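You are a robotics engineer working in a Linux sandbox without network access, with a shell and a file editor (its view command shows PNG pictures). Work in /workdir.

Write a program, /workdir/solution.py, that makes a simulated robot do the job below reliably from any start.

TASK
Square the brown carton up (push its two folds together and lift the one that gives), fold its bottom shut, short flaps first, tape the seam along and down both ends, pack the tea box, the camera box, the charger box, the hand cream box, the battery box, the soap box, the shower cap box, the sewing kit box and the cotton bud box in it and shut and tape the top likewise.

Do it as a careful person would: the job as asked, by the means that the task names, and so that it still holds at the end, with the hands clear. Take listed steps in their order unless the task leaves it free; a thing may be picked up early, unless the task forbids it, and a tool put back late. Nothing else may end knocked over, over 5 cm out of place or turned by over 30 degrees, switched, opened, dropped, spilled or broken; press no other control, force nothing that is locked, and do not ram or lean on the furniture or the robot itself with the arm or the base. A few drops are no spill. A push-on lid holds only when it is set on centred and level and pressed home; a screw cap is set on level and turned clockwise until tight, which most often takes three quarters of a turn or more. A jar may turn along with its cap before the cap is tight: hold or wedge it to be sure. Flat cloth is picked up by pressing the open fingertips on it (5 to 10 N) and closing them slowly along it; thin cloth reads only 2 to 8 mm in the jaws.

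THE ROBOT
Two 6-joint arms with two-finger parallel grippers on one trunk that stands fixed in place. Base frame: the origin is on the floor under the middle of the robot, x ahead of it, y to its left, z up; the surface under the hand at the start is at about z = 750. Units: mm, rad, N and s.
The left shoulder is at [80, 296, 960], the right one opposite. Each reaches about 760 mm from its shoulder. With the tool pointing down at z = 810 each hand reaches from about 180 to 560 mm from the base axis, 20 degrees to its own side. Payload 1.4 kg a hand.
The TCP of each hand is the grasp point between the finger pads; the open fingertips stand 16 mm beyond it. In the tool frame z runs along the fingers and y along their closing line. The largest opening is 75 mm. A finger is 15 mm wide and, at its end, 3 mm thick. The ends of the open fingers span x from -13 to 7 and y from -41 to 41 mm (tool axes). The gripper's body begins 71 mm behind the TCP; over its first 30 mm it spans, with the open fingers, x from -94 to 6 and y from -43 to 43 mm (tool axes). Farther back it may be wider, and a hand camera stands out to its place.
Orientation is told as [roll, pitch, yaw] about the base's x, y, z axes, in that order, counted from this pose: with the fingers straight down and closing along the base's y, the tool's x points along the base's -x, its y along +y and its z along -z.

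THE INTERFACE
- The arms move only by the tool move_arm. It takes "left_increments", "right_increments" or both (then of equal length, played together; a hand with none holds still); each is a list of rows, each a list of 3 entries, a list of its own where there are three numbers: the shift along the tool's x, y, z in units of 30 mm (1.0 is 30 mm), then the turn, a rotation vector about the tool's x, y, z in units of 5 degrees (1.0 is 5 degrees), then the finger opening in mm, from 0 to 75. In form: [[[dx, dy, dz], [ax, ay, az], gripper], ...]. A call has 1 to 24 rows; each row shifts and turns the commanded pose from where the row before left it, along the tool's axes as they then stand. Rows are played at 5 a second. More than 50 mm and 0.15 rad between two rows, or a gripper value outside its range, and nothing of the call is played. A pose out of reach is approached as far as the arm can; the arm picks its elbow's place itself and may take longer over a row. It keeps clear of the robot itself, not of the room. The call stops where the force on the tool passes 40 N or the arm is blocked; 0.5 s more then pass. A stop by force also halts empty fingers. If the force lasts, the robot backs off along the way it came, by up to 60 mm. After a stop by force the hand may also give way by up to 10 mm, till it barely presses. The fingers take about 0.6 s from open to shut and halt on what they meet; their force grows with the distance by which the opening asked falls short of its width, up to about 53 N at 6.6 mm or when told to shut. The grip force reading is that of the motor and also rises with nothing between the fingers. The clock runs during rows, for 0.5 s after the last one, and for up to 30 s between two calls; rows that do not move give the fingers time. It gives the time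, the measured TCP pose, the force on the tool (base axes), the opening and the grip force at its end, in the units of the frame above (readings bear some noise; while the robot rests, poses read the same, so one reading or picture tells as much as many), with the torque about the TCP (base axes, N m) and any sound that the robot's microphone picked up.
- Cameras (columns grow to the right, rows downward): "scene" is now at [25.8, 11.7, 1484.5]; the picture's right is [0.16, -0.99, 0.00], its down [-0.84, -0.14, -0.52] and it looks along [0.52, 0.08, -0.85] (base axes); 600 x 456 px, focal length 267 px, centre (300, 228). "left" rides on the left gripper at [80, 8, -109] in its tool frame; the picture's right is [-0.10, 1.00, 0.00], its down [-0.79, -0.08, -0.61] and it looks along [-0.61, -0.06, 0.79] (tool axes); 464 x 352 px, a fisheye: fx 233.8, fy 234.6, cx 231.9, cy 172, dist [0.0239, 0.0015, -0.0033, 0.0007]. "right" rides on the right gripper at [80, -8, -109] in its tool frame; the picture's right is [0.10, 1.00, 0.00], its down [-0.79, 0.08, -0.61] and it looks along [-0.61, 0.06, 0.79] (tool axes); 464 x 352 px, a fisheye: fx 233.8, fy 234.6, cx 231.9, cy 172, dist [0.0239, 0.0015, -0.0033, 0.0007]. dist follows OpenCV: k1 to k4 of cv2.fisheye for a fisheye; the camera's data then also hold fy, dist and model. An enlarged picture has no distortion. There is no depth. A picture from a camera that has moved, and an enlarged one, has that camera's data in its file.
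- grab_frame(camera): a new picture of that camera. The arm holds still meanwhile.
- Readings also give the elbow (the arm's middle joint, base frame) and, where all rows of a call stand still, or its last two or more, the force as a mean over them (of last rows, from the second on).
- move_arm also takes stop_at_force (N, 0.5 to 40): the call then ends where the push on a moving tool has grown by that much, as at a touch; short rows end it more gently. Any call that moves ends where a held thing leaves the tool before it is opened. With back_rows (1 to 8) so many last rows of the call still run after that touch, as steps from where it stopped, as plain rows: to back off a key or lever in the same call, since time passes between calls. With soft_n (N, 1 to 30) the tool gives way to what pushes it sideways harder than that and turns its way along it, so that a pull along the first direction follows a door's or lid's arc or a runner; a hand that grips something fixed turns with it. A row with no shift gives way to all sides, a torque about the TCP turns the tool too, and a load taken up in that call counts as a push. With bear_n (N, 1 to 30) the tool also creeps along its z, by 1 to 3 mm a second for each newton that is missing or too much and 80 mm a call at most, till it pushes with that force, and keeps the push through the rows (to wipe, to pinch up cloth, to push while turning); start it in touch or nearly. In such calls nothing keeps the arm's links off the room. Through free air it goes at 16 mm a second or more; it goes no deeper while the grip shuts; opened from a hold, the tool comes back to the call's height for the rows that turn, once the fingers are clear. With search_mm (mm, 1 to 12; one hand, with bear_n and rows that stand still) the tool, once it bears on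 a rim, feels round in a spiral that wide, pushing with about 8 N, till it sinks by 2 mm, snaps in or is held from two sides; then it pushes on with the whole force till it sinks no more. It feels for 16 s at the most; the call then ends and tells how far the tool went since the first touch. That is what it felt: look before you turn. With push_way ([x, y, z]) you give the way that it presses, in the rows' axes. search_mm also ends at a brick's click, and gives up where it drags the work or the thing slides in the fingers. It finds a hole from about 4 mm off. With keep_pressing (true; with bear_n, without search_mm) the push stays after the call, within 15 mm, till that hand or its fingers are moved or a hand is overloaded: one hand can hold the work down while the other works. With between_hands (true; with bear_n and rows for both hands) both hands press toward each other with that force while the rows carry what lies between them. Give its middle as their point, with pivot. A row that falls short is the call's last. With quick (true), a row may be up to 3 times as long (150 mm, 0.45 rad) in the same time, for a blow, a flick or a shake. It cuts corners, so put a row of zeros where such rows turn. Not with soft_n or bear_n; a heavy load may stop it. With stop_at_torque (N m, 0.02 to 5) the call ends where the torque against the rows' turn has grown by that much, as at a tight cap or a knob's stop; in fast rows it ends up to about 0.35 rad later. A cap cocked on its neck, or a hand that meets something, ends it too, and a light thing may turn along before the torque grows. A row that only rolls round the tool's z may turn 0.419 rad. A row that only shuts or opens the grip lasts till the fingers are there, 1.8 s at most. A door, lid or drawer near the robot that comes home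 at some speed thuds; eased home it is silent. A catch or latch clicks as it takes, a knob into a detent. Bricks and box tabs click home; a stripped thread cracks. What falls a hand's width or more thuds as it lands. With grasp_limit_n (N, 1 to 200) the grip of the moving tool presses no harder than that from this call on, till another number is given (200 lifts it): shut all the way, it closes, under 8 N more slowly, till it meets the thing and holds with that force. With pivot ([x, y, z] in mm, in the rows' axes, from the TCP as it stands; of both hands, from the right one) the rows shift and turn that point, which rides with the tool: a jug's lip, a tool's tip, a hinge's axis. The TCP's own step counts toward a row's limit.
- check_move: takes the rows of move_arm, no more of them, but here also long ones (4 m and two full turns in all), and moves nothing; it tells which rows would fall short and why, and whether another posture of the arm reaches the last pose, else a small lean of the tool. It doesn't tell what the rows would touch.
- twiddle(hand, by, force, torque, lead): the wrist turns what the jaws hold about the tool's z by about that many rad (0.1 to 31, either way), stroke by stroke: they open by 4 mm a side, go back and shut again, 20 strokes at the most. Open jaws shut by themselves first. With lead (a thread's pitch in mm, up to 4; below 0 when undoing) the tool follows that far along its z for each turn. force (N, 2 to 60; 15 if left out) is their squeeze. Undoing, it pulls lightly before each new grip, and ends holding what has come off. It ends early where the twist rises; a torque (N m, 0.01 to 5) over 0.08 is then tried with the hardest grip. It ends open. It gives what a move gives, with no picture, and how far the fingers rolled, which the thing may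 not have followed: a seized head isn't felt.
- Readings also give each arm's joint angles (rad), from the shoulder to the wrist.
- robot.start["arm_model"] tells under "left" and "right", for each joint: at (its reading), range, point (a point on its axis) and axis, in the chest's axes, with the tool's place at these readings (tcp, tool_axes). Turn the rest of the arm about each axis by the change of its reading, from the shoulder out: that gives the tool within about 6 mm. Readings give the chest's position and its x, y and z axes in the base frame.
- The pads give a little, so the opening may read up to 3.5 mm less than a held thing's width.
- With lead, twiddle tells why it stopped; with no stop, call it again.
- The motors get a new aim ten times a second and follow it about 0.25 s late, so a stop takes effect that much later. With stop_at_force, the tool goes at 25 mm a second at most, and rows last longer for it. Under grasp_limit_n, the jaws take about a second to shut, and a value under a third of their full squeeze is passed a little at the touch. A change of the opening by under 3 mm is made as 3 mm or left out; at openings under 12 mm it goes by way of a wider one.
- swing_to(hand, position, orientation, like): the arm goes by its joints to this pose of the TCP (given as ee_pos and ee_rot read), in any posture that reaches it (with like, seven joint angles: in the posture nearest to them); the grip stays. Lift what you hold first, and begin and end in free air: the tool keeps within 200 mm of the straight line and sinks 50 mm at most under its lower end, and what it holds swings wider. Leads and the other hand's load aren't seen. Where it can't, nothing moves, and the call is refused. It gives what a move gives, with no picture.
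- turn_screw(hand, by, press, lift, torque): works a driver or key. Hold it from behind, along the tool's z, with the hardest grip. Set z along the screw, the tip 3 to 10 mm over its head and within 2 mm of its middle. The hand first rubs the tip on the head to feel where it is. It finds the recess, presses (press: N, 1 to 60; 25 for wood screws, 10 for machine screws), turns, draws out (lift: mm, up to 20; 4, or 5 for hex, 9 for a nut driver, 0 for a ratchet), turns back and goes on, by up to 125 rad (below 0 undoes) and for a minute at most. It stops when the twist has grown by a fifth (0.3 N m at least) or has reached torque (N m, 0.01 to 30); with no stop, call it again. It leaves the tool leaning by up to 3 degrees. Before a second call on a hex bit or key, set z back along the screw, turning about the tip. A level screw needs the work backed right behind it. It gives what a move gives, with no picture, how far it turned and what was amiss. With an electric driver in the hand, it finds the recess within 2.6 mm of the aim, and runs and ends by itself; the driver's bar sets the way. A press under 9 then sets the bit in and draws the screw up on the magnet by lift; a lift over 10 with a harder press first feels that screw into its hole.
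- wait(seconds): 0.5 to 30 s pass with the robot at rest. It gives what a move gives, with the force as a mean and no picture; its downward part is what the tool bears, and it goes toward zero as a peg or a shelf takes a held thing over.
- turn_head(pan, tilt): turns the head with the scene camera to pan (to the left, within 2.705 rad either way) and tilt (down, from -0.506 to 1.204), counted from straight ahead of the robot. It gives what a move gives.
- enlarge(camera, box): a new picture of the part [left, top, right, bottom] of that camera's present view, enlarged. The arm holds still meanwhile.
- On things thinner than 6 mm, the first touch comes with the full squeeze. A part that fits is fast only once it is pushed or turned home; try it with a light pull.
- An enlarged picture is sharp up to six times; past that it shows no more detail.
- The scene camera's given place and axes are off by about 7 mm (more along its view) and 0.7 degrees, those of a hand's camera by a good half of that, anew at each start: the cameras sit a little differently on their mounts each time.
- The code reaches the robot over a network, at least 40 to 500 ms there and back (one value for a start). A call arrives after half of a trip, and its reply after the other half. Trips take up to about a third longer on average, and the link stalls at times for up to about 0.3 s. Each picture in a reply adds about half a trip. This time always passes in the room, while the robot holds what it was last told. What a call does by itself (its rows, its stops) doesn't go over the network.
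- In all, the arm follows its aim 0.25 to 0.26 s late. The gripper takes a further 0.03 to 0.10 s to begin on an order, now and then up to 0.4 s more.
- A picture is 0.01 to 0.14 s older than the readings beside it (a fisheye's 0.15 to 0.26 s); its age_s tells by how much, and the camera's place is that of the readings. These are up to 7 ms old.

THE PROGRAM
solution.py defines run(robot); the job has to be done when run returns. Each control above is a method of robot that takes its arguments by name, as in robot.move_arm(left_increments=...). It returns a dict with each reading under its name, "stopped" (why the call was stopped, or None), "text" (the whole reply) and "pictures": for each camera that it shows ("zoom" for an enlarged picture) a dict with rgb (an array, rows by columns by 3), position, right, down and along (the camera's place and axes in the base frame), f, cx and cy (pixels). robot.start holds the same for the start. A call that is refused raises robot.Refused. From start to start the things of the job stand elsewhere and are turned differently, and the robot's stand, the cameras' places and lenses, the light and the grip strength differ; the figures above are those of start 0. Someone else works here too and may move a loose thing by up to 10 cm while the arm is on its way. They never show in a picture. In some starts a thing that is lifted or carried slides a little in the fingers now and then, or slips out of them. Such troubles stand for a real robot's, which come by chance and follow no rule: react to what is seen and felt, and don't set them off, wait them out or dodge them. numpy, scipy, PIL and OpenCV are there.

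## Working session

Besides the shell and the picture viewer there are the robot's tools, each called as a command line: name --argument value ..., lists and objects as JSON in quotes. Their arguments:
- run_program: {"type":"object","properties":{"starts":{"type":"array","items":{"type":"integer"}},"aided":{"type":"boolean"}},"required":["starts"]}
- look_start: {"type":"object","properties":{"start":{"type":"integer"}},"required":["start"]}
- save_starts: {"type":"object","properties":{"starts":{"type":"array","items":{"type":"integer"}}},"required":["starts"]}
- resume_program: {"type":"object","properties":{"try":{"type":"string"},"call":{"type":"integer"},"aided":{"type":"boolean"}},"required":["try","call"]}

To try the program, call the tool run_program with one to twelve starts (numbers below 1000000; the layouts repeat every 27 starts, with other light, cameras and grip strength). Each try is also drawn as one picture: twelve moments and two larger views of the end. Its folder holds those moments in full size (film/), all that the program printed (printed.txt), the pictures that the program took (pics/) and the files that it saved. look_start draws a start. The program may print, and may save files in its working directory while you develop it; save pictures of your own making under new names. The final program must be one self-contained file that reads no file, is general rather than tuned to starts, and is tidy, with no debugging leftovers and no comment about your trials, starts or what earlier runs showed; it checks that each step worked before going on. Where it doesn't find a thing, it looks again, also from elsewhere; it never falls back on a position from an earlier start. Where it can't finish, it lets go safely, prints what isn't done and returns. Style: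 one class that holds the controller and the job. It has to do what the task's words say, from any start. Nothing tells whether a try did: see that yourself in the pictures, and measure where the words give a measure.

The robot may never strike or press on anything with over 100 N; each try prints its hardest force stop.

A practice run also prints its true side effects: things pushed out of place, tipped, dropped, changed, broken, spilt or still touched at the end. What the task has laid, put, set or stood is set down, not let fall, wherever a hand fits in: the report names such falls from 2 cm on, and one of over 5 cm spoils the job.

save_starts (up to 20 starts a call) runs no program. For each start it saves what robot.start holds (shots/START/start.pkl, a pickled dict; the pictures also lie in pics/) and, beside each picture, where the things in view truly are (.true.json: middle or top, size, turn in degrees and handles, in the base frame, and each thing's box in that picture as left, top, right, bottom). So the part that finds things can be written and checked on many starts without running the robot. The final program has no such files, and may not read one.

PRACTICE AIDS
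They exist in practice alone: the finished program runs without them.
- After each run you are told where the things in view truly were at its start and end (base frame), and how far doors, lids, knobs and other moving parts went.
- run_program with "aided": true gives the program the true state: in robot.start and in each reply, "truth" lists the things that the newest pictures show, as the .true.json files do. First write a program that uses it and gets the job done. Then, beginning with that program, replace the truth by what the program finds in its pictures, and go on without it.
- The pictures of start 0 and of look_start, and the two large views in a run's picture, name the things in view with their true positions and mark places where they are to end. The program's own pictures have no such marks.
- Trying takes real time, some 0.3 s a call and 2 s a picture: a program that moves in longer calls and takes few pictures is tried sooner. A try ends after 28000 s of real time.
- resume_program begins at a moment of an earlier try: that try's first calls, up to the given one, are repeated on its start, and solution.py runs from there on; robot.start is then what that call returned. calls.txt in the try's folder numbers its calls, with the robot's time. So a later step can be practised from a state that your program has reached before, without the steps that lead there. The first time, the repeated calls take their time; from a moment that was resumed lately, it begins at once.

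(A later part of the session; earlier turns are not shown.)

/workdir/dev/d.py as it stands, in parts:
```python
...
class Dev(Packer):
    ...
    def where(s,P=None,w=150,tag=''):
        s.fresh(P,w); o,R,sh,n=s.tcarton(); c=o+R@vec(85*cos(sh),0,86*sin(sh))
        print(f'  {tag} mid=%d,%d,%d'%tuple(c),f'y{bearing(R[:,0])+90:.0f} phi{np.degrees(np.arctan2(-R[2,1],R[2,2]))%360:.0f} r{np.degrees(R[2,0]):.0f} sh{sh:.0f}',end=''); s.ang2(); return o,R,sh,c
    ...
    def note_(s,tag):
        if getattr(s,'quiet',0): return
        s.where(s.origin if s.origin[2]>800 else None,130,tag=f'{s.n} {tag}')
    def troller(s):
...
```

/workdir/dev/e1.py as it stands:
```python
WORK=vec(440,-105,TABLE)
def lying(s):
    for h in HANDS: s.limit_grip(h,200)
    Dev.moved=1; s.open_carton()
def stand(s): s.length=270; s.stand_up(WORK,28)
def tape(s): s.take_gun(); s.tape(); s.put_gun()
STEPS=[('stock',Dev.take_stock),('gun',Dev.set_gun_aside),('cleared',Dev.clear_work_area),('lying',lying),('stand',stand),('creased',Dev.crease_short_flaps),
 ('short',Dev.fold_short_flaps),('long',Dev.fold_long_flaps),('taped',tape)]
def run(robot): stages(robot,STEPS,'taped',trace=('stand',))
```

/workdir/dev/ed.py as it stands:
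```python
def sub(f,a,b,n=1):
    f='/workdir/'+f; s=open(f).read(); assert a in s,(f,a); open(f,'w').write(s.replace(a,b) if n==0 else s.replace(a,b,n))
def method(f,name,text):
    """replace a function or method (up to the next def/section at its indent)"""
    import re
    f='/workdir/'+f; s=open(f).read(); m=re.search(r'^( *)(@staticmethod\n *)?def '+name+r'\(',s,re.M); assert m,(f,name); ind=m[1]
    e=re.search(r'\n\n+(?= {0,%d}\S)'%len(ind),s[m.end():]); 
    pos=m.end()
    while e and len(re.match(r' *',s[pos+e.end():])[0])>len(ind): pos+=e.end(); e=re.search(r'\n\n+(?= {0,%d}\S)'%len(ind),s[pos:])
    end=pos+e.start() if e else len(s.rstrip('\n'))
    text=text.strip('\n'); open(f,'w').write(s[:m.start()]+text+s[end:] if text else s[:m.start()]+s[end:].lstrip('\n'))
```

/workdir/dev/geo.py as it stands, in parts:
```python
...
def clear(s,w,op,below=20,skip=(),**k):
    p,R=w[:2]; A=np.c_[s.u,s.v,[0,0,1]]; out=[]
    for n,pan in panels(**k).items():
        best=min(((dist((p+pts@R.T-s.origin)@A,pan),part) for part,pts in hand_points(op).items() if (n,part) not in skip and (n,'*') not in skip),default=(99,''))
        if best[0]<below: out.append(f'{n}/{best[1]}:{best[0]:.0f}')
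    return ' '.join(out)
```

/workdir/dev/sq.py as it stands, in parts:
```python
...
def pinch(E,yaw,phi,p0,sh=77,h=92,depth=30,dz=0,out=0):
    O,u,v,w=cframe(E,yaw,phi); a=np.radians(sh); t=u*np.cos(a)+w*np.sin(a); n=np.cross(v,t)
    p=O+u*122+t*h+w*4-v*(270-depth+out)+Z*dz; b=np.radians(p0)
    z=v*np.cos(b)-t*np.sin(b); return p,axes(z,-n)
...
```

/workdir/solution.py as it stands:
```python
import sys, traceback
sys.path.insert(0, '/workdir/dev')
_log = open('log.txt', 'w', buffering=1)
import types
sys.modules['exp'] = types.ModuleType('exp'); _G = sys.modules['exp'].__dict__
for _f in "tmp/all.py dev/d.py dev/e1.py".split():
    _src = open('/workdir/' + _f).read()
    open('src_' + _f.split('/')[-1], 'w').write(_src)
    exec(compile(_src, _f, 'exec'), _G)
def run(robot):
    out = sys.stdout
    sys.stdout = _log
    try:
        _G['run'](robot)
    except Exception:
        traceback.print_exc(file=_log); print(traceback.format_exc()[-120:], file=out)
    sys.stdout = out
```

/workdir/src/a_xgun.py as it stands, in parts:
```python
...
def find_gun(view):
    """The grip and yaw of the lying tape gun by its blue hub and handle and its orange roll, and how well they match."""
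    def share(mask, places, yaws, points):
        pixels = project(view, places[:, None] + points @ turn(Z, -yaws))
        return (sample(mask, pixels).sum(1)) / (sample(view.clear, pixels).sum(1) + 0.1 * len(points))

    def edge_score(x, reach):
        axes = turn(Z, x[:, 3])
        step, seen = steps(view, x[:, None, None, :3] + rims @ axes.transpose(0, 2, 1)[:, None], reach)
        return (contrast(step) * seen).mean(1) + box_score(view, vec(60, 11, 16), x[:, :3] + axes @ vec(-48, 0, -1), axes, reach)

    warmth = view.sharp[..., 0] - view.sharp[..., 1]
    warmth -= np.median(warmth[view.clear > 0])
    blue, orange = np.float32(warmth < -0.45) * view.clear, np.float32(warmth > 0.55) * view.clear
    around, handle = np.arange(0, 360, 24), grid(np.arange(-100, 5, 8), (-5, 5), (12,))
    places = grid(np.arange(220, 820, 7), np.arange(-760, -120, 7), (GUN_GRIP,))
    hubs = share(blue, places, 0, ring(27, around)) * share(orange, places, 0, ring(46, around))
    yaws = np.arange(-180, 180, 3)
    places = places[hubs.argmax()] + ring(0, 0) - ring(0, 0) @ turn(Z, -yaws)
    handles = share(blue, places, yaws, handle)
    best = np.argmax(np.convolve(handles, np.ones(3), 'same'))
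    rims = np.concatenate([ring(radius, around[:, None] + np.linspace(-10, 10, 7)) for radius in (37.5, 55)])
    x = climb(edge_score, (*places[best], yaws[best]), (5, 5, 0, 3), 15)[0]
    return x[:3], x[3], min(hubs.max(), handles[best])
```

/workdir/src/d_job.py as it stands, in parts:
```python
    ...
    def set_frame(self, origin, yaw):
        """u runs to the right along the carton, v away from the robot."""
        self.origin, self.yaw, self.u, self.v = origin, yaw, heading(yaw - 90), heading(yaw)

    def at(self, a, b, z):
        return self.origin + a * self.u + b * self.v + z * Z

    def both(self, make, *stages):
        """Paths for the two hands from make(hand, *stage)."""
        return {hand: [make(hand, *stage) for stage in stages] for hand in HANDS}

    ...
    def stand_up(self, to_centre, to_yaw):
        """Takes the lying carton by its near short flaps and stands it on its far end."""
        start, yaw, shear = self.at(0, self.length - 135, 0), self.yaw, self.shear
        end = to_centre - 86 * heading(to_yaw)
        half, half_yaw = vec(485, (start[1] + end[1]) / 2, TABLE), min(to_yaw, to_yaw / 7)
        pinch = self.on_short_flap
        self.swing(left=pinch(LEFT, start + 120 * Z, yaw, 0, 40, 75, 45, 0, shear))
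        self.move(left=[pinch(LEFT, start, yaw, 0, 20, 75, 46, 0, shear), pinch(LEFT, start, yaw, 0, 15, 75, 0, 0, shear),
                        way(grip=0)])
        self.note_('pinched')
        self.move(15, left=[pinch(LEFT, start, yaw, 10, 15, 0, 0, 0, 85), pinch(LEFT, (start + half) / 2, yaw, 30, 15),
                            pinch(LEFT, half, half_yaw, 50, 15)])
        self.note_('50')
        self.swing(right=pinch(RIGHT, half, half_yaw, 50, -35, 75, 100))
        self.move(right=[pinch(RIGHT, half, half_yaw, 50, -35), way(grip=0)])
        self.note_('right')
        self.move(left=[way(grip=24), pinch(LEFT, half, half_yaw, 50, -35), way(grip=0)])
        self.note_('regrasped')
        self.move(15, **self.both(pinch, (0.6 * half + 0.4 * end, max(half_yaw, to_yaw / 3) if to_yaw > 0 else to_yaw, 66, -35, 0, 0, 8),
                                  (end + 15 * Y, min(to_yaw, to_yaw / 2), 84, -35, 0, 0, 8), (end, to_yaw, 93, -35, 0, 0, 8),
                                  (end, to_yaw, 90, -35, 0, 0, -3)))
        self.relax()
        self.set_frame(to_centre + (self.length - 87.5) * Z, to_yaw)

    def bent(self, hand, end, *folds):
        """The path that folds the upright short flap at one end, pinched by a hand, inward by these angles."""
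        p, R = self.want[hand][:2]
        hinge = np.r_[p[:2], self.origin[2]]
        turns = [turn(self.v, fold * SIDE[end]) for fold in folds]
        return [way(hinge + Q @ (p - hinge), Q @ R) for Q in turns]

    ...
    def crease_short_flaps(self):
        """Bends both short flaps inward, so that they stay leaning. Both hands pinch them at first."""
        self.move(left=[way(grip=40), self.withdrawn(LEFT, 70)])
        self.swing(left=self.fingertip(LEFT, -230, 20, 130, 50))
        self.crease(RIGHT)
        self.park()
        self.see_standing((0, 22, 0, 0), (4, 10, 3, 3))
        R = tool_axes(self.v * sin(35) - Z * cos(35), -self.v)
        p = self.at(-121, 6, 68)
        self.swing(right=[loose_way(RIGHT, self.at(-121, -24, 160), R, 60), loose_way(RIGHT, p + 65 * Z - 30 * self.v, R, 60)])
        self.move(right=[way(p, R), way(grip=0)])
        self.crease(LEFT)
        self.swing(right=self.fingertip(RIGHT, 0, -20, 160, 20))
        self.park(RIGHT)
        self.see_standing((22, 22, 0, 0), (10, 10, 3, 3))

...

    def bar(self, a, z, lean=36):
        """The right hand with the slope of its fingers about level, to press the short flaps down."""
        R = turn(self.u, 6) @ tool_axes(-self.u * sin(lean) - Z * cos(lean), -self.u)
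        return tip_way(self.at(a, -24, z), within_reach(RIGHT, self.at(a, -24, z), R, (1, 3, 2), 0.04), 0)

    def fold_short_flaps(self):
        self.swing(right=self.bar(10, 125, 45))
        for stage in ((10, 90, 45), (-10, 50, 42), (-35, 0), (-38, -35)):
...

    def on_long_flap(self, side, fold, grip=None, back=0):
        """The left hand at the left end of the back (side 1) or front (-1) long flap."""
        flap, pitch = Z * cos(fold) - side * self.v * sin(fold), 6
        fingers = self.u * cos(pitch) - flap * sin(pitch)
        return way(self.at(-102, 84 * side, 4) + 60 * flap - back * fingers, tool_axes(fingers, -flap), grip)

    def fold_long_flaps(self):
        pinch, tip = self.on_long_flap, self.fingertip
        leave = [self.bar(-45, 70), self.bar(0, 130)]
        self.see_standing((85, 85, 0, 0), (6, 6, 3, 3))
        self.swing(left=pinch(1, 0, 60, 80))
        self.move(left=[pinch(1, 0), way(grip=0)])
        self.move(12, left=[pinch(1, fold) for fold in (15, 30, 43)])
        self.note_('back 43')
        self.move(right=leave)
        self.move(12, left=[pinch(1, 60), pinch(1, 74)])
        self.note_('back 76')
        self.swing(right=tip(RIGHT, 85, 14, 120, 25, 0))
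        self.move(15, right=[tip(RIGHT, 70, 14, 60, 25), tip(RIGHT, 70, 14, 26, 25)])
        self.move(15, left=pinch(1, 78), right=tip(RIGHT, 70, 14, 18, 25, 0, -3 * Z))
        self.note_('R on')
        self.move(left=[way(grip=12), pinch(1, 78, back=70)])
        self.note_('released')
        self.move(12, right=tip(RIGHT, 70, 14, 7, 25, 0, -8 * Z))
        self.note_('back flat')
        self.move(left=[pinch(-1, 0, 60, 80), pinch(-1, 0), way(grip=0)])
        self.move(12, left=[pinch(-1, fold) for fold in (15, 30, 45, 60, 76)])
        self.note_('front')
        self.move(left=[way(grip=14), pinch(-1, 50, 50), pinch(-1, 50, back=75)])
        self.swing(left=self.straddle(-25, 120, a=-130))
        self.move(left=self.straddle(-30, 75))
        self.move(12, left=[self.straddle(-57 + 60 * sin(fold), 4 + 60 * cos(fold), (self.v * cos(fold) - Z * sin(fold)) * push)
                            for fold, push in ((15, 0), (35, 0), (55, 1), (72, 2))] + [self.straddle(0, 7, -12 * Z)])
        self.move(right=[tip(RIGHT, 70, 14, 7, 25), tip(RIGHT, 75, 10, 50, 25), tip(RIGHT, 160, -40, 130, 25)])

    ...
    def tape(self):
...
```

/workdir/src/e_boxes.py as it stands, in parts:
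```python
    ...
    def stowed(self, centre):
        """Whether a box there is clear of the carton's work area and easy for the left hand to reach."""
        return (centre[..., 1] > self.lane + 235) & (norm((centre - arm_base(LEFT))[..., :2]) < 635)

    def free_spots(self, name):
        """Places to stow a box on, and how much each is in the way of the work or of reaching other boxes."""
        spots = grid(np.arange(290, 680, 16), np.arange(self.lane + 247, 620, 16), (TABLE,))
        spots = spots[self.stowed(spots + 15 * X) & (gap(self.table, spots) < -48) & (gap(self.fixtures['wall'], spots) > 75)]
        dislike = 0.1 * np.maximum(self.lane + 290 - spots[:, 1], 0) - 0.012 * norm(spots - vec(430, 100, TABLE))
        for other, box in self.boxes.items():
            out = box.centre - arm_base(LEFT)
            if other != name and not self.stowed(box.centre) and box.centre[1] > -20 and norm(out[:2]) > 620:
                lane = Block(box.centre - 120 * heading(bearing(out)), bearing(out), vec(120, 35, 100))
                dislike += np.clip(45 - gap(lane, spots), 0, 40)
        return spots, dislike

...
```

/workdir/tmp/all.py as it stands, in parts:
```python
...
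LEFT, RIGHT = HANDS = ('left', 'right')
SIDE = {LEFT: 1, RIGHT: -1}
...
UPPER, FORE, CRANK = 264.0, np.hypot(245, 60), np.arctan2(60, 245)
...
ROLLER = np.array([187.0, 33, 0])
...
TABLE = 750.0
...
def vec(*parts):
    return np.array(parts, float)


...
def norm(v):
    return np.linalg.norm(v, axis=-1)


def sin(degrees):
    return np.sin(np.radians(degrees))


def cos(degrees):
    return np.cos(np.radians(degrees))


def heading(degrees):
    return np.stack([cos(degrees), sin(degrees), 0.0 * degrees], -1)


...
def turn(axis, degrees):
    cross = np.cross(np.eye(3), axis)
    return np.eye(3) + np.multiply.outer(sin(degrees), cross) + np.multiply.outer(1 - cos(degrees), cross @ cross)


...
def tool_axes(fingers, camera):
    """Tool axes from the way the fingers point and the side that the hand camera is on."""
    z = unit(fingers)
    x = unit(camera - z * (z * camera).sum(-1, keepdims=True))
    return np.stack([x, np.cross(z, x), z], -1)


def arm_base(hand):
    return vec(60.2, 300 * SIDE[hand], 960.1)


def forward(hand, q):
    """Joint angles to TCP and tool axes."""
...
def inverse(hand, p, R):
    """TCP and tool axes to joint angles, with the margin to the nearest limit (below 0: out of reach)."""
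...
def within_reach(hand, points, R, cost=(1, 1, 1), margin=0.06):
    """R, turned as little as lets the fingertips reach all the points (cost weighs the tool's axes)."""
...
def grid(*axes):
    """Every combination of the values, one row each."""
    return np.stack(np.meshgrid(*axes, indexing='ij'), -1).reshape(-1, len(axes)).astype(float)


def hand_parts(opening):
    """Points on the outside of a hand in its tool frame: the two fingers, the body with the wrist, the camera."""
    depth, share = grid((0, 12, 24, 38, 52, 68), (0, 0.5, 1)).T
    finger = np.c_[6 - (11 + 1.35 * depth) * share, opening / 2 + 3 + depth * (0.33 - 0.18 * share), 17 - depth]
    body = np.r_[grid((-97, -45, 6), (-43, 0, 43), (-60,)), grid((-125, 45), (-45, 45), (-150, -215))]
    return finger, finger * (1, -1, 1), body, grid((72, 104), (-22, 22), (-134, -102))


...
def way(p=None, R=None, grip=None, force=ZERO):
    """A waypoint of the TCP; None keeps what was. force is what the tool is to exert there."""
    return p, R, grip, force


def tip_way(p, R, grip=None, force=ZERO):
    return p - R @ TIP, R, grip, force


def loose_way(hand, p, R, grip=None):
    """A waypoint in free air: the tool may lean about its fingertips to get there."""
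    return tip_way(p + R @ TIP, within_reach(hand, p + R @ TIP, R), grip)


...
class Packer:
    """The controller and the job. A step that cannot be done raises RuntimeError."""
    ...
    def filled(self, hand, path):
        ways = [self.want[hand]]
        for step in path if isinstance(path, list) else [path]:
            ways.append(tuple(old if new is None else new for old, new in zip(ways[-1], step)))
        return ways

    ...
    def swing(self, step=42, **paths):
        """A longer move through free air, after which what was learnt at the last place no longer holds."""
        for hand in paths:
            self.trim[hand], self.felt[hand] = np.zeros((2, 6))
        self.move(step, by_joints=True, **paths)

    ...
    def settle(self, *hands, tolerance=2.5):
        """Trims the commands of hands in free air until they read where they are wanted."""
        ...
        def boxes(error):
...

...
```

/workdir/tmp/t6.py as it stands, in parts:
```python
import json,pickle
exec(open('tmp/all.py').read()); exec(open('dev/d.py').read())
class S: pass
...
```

View /workdir/tmp/a.png

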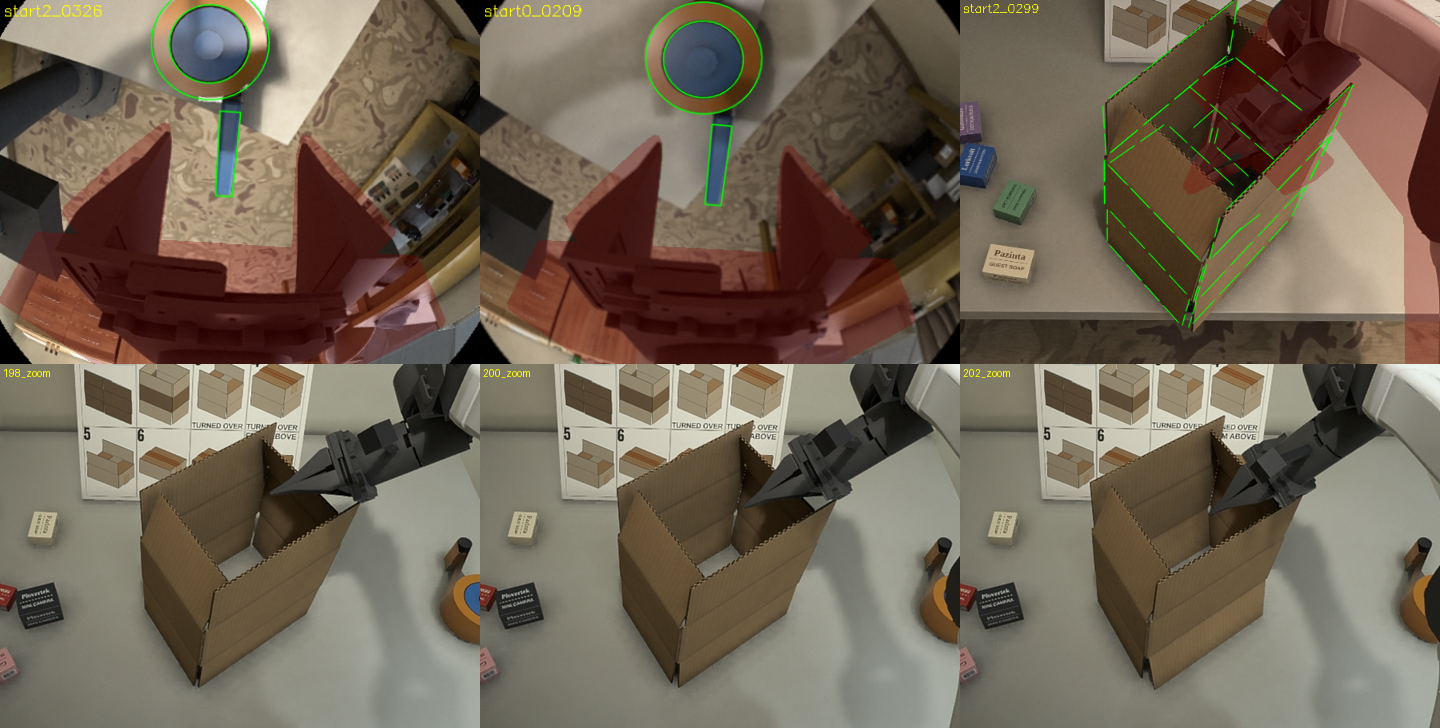

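```bash
cd /workdir && python3 - <<'E'
import sys; sys.path.insert(0,'dev')
from ed import *
sub('src/a_xgun.py','warmth < -0.45','warmth < -0.3'); sub('src/a_xgun.py','warmth > 0.55','warmth > 0.3')
sub('src/e_boxes.py','(centre[..., 1] > self.lane + 235)','(centre[..., 1] > self.lane + 205 + 3 * (centre[..., 2] - TABLE))')
sub('src/e_boxes.py','self.stowed(spots + 15 * X)','self.stowed(spots + vec(15, -12, self.boxes[name].half[2]))')
method('src/d_job.py','bar','''
    def bar(self, a, z, lean=36):
        """The right hand with the slope of its fingers about level, to press the short flaps down."""
        R = tool_axes(-self.u * sin(lean) - Z * cos(lean), -self.u)
        R = within_reach(RIGHT, self.at(a, -10, z), R, (1, 3, 1.2), 0.04)
        return tip_way(self.at(a, -14 - R @ vec(-70, 0, -80) @ self.v, z), R, 0)
''')
E
cat > tmp/scan.py <<'E'
exec(open('dev/off.py').read().split('if __name__')[0]); import geo
def links(h,q):
    p,R=forward(h,q); sw=-SIDE[h]*q[0]; e=arm_base(h)+heading(np.degrees(sw))*(20+UPPER*np.sin(q[1]))+Z*UPPER*np.cos(q[1])
    f=q[1]+q[2]-CRANK; w=e+FORE*(heading(np.degrees(sw))*np.sin(f)+Z*np.cos(f)); c=p-R@vec(44,0,166.3); t=np.linspace(0,1,8)[:,None]
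    return np.r_[e+t*(w-e),w+t[::2]*(c-w)],p+np.concatenate(hand_parts(20))@R.T
class K(Packer):
    def __init__(s,o,yaw):
        s.set_frame(o,yaw); s.want={h:way(vec(310,340*SIDE[h],1040),tool_axes(heading(SIDE[h]*10)*.3-Z,-X),0) for h in HANDS}
        s.trim={};s.felt={};s.contact={};s.load={}; s.reset(); s.folds=np.zeros(4); s.shear=90; s.upright=o[2]<900; s.sounds=[]
    def reset(s): s.m={h:9 for h in HANDS}; s.d=999
    @staticmethod
    def leg(hand,a,b,count,by):
        try: return Packer.leg(hand,a,b,count,by)
        except RuntimeError: K.bad=hand; return np.linspace(inverse(hand,*a[:2])[0],inverse(hand,*b[:2])[0],count+1)
    def move(s,step=30,by_joints=False,**k):
        k={h:v for h,v in k.items() if h in HANDS}; W={h:s.filled(h,v) for h,v in k.items()}
        for i in range(1,max(map(len,W.values()))):
            for h in W: s.want[h]=W[h][min(i,len(W[h])-1)]; s.m[h]=min(s.m[h],inverse(h,*s.want[h][:2])[1])
            (a,ap),(b,bp)=[links(h,inverse(h,*s.want[h][:2])[0]) for h in HANDS]
            if s.contact.get(RIGHT) is ROLLER:
                p,R=s.want[RIGHT][:2]; bp=np.r_[bp,p+np.r_[grid(range(-108,20,20),(-11,11),(-16,16)),grid((40,82,124),(-70,-25,20),(-25,28))]@R.T]
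            D=lambda a,b:norm(a[:,None]-b).min(); s.d=min(s.d,D(a,b)-80,D(a,bp)-40,D(ap,b)-40,D(ap,bp))
    def __getattr__(s,n):
        if n in('note_','troller'): return lambda *a,**k:None
        raise AttributeError(n)
    see_standing=settle=feel=check=lambda *a,**k:None
    pinches=holds_gun=lambda *a:True
if __name__=='__main__':
  for z in (932.6,848.6):
    print('z',z)
    for x,y in ((410,-105),(440,-60),(440,-105),(440,-150),(470,-60),(470,-105),(500,-80)):
        o=''
        for yaw in (12,20,28,36):
            k=K(vec(x,y,z),yaw); w=k.bar(-52,-8); c=geo.clear(k,w,0,99,[(n+p,'*') for n in'lrfb' for p in('flap','wall') if n+p!='fflap']).split(':')[-1]
            c2=geo.clear(k,w,0,99,[(n+p,'*') for n in'lrfb' for p in('flap','wall') if n+p!='bflap'],b=43).split(':')[-1]
            k.want[RIGHT]=w; k.fold_long_flaps(); o+=f' | {c:>2},{c2:>2} L{100*k.m[LEFT]:3.0f} d{k.d:3.0f}'; k.reset(); k.contact[RIGHT]=ROLLER; k.tape(); o+=f' T{100*k.m[LEFT]:3.0f},{100*k.m[RIGHT]:3.0f} d{k.d:3.0f}'
        print(x,y,o)
E
python3 tmp/scan.py
```

```text
z 932.6
410 -105  | 23,-2 L  5 d 53 T 25, 41 d-31 | 23,-2 L -4 d 53 T 25, 46 d-33 | 23,-2 L-10 d 52 T 25, 52 d -5 | 23,-2 L-11 d 52 T 25, 47 d 31
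440 -60  | 23,-2 L 10 d 53 T 25, 52 d-32 | 23,-2 L -1 d 53 T 25, 58 d-28 | 23,-2 L -9 d 52 T 25, 59 d-34 | 23,-2 L-14 d 52 T 25, 52 d  2
440 -105  | 23,-2 L 11 d 53 T 25, 49 d-28 | 23,-2 L  2 d 53 T 25, 56 d-33 | 23,-2 L -4 d 52 T 25, 52 d-17 | 23,-2 L -6 d 52 T 25, 47 d 23
440 -150  | 23,-2 L 14 d 53 T 25, 48 d-31 | 23,-2 L  7 d 52 T 25, 52 d-31 | 23,-2 L  3 d 52 T 25, 47 d  1 | 13,-2 L  2 d 49 T 25, 42 d 36
470 -60  | 23,-2 L 17 d 53 T  6, 50 d-37 | 23,-2 L  6 d 52 T 17, 69 d-30 | 23,-2 L -2 d 52 T 25, 61 d-29 | 13,-2 L -7 d 52 T 25, 53 d -7
470 -105  | 23,-2 L 18 d 53 T  6, 59 d-33 | 23,-2 L  9 d 52 T 18, 61 d-28 | 23,-2 L  2 d 52 T 25, 54 d-27 | 13,-2 L -1 d 49 T 25, 48 d 13
500 -80  | 23,-2 L 15 d 52 T-21, 56 d-36 | 23,-2 L 14 d 52 T -9, 68 d-29 | 13,-2 L  6 d 52 T  3, 59 d-35 |  3,-2 L  1 d 49 T 16, 52 d -1
z 848.6
410 -105  | 23,-2 L-40 d 53 T 25, 20 d-19 | 23,-2 L-57 d 53 T 25, 27 d  2 | 23,-2 L-69 d 53 T 25, 17 d 25 | 23,-2 L-72 d 53 T 25,  6 d 36
440 -60  | 23,-2 L-30 d 53 T 25, 33 d-15 | 23,-2 L-50 d 53 T 25, 34 d -7 | 23,-2 L-68 d 53 T 25, 30 d 14 | 23,-2 L-79 d 53 T 25, 18 d 36
440 -105  | 23,-2 L-27 d 53 T 25, 31 d-26 | 23,-2 L-43 d 53 T 25, 30 d-10 | 23,-2 L-55 d 53 T 25, 19 d 17 | 23,-2 L-60 d 53 T 25,  7 d 36
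440 -150  | 23,-2 L-21 d 53 T 25, 29 d-36 | 23,-2 L-33 d 53 T 25, 19 d-16 | 23,-2 L-41 d 53 T 25,  7 d 20 | 23,-2 L-42 d 52 T 25, -5 d 36
470 -60  | 23,-2 L-18 d 53 T 25, 35 d-33 | 23,-2 L-36 d 53 T 25, 37 d-22 | 23,-2 L-52 d 53 T 25, 32 d -1 | 23,-2 L-63 d 52 T 25, 20 d 27
470 -105  | 23,-2 L-16 d 53 T 25, 34 d-32 | 23,-2 L-31 d 53 T 25, 33 d-25 | 23,-2 L-42 d 53 T 25, 21 d  0 | 23,-2 L-48 d 52 T 25,  9 d 34
500 -80  | 23,-2 L -7 d 53 T  9, 37 d-33 | 23,-2 L-22 d 53 T 21, 40 d-32 | 23,-2 L-35 d 52 T 25, 30 d-24 | 13,-2 L-44 d 52 T 25, 18 d 12
```

```bash
cd /workdir
python3 - <<'E'
import sys; sys.path.insert(0,'dev')
from ed import *
sub('src/d_job.py','-14 - R @ vec','-16 - R @ vec')
sub('src/d_job.py','''66, -35, 0, 0, 8),
                                  (end + 15 * Y, min(to_yaw, to_yaw / 2), 84, -35, 0, 0, 8), (end, to_yaw, 93, -35, 0, 0, 8),
                                  (end, to_yaw, 90, -35, 0, 0, -3)))''','''66, -35, 0, 0, 22),
                                  (end + 15 * Y, min(to_yaw, to_yaw / 2), 84, -35, 0, 0, 24), (end, to_yaw, 93, -35, 0, 0, 22),
                                  (end, to_yaw, 90, -35, 0, 0, -2)))''')
sub('src/d_job.py','''        self.move(15, **self.both(pinch, (0.6''','''        self.move(15, **self.both(pinch, (half, half_yaw, 53, -35, 0, 0, 16), (0.6''')
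sub('src/d_job.py','''    def bent(self''','''    def carry(self, centre, yaw):
        """Lifts the standing carton by its pinched short flaps and sets it down at another place."""
        Q, to = turn(Z, yaw - self.yaw), np.r_[centre[:2], self.origin[2]]
        paths = {}
        for hand, (p, R, _, _) in self.want.items():
            q = to + Q @ (p - self.origin)
            paths[hand] = [way(p + 12 * Z), way(q + 12 * Z, Q @ R), way(q)]
        self.move(12, **paths)
        self.set_frame(to, yaw)

    def adjust(self, centre, yaw, folds):
        """Carries the pinched carton until it is seen to stand where it should."""
        for _ in range(3):
            self.see_standing(folds, 5, 20)
            if norm((self.origin - centre)[:2]) < 14 and abs(self.yaw - yaw) < 2.5:
                return
            self.carry(centre, yaw)

    def bent(self''')
sub('src/d_job.py','turns = [turn(self.v, fold','turns = [turn(heading(self.yaw - 90 + self.shear), fold')
sub('src/d_job.py','''        R = tool_axes(self.v * sin(35) - Z * cos(35), -self.v)
        p = self.at(-121, 6, 68)
        self.swing(right=[loose_way(RIGHT, self.at(-121, -24, 160), R, 60), loose_way(RIGHT, p + 65 * Z - 30 * self.v, R, 60)])
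''','''        along = heading(self.yaw - 90 + self.shear)
        R = tool_axes(along * sin(35) - Z * cos(35), -along)
        p = self.at(-121, 6, 66)
        self.swing(right=[loose_way(RIGHT, p + height * Z - 30 * along, R, 60) for height in (95, 60)])
        self.settle(RIGHT)
''')
method('src/d_job.py','on_long_flap','''
    def on_long_flap(self, side, fold, grip=None, back=0, up=0):
        """The left hand at the left end of the back (side 1) or front (-1) long flap."""
        flap, pitch = Z * cos(fold) - side * self.v * sin(fold), 6
        fingers = self.u * cos(pitch) - flap * sin(pitch)
        p = self.at(-102 + 84 * side * cos(self.shear), 84 * side, 4 + up) + 60 * flap
        return way(p - back * fingers, tool_axes(fingers, -flap), grip)
''')
sub('src/d_job.py','''        self.swing(left=pinch(1, 0, 60, 80))
''','''        self.swing(left=pinch(1, 0, 60, 70, 30))
        self.settle(LEFT)
''')
sub('src/d_job.py','(15, 30, 43)','(15, 30, 37)')
sub('src/d_job.py','pinch(1, 78, back=70)','pinch(1, 78, back=55)')
sub('src/d_job.py','pinch(-1, 0, 60, 80)','pinch(-1, 0, 60, 55, 20)')
sub('src/d_job.py','pinch(-1, 50, back=75)','pinch(-1, 50, back=55, up=8)')
sub('dev/e1.py','WORK=vec(440,-105,TABLE)','WORK=vec(445,-145,TABLE)')
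sub('dev/e1.py','s.stand_up(WORK,28)','s.stand_up(WORK+20*Y,26); s.adjust(WORK,32,(0,0,0,0))')
sub('dev/e1.py',"trace=('stand',)","trace=('short','long'),quiet=('stand',)")
sub('dev/e1.py',"STEPS,'taped'","STEPS,'long'")
sub('dev/d.py',"""        s.where(s.origin if s.origin[2]>800 else None,130,tag=f'{s.n} {tag}')""","""        o=s.where(s.origin if s.origin[2]>800 else None,130,tag=f'{s.n} {tag}')
        if s.origin[2]>800 and tag!='turning' and norm((o[3]-s.origin)[:2])>45: raise RuntimeError('carton moved')""")
E
for s in 2 7; do python3 dry.py $s 2>&1 | tail -5| cut -c1-200; done
```

```text
    p, R = forward(hand, self.leg(hand, a, b, 16, by_joints))
                         ~~~~~~~~^^^^^^^^^^^^^^^^^^^^^^^^^^^
  File "tmp/all.py", line 574, in leg
    raise RuntimeError(f'the {hand} hand cannot reach {np.round(b[0])}')
RuntimeError: the left hand cannot reach [ 386.  -39. 1003.]
    p, R = forward(hand, self.leg(hand, a, b, 16, by_joints))
                         ~~~~~~~~^^^^^^^^^^^^^^^^^^^^^^^^^^^
  File "tmp/all.py", line 574, in leg
    raise RuntimeError(f'the {hand} hand cannot reach {np.round(b[0])}')
RuntimeError: the left hand cannot reach [ 386.  -39. 1003.]
```

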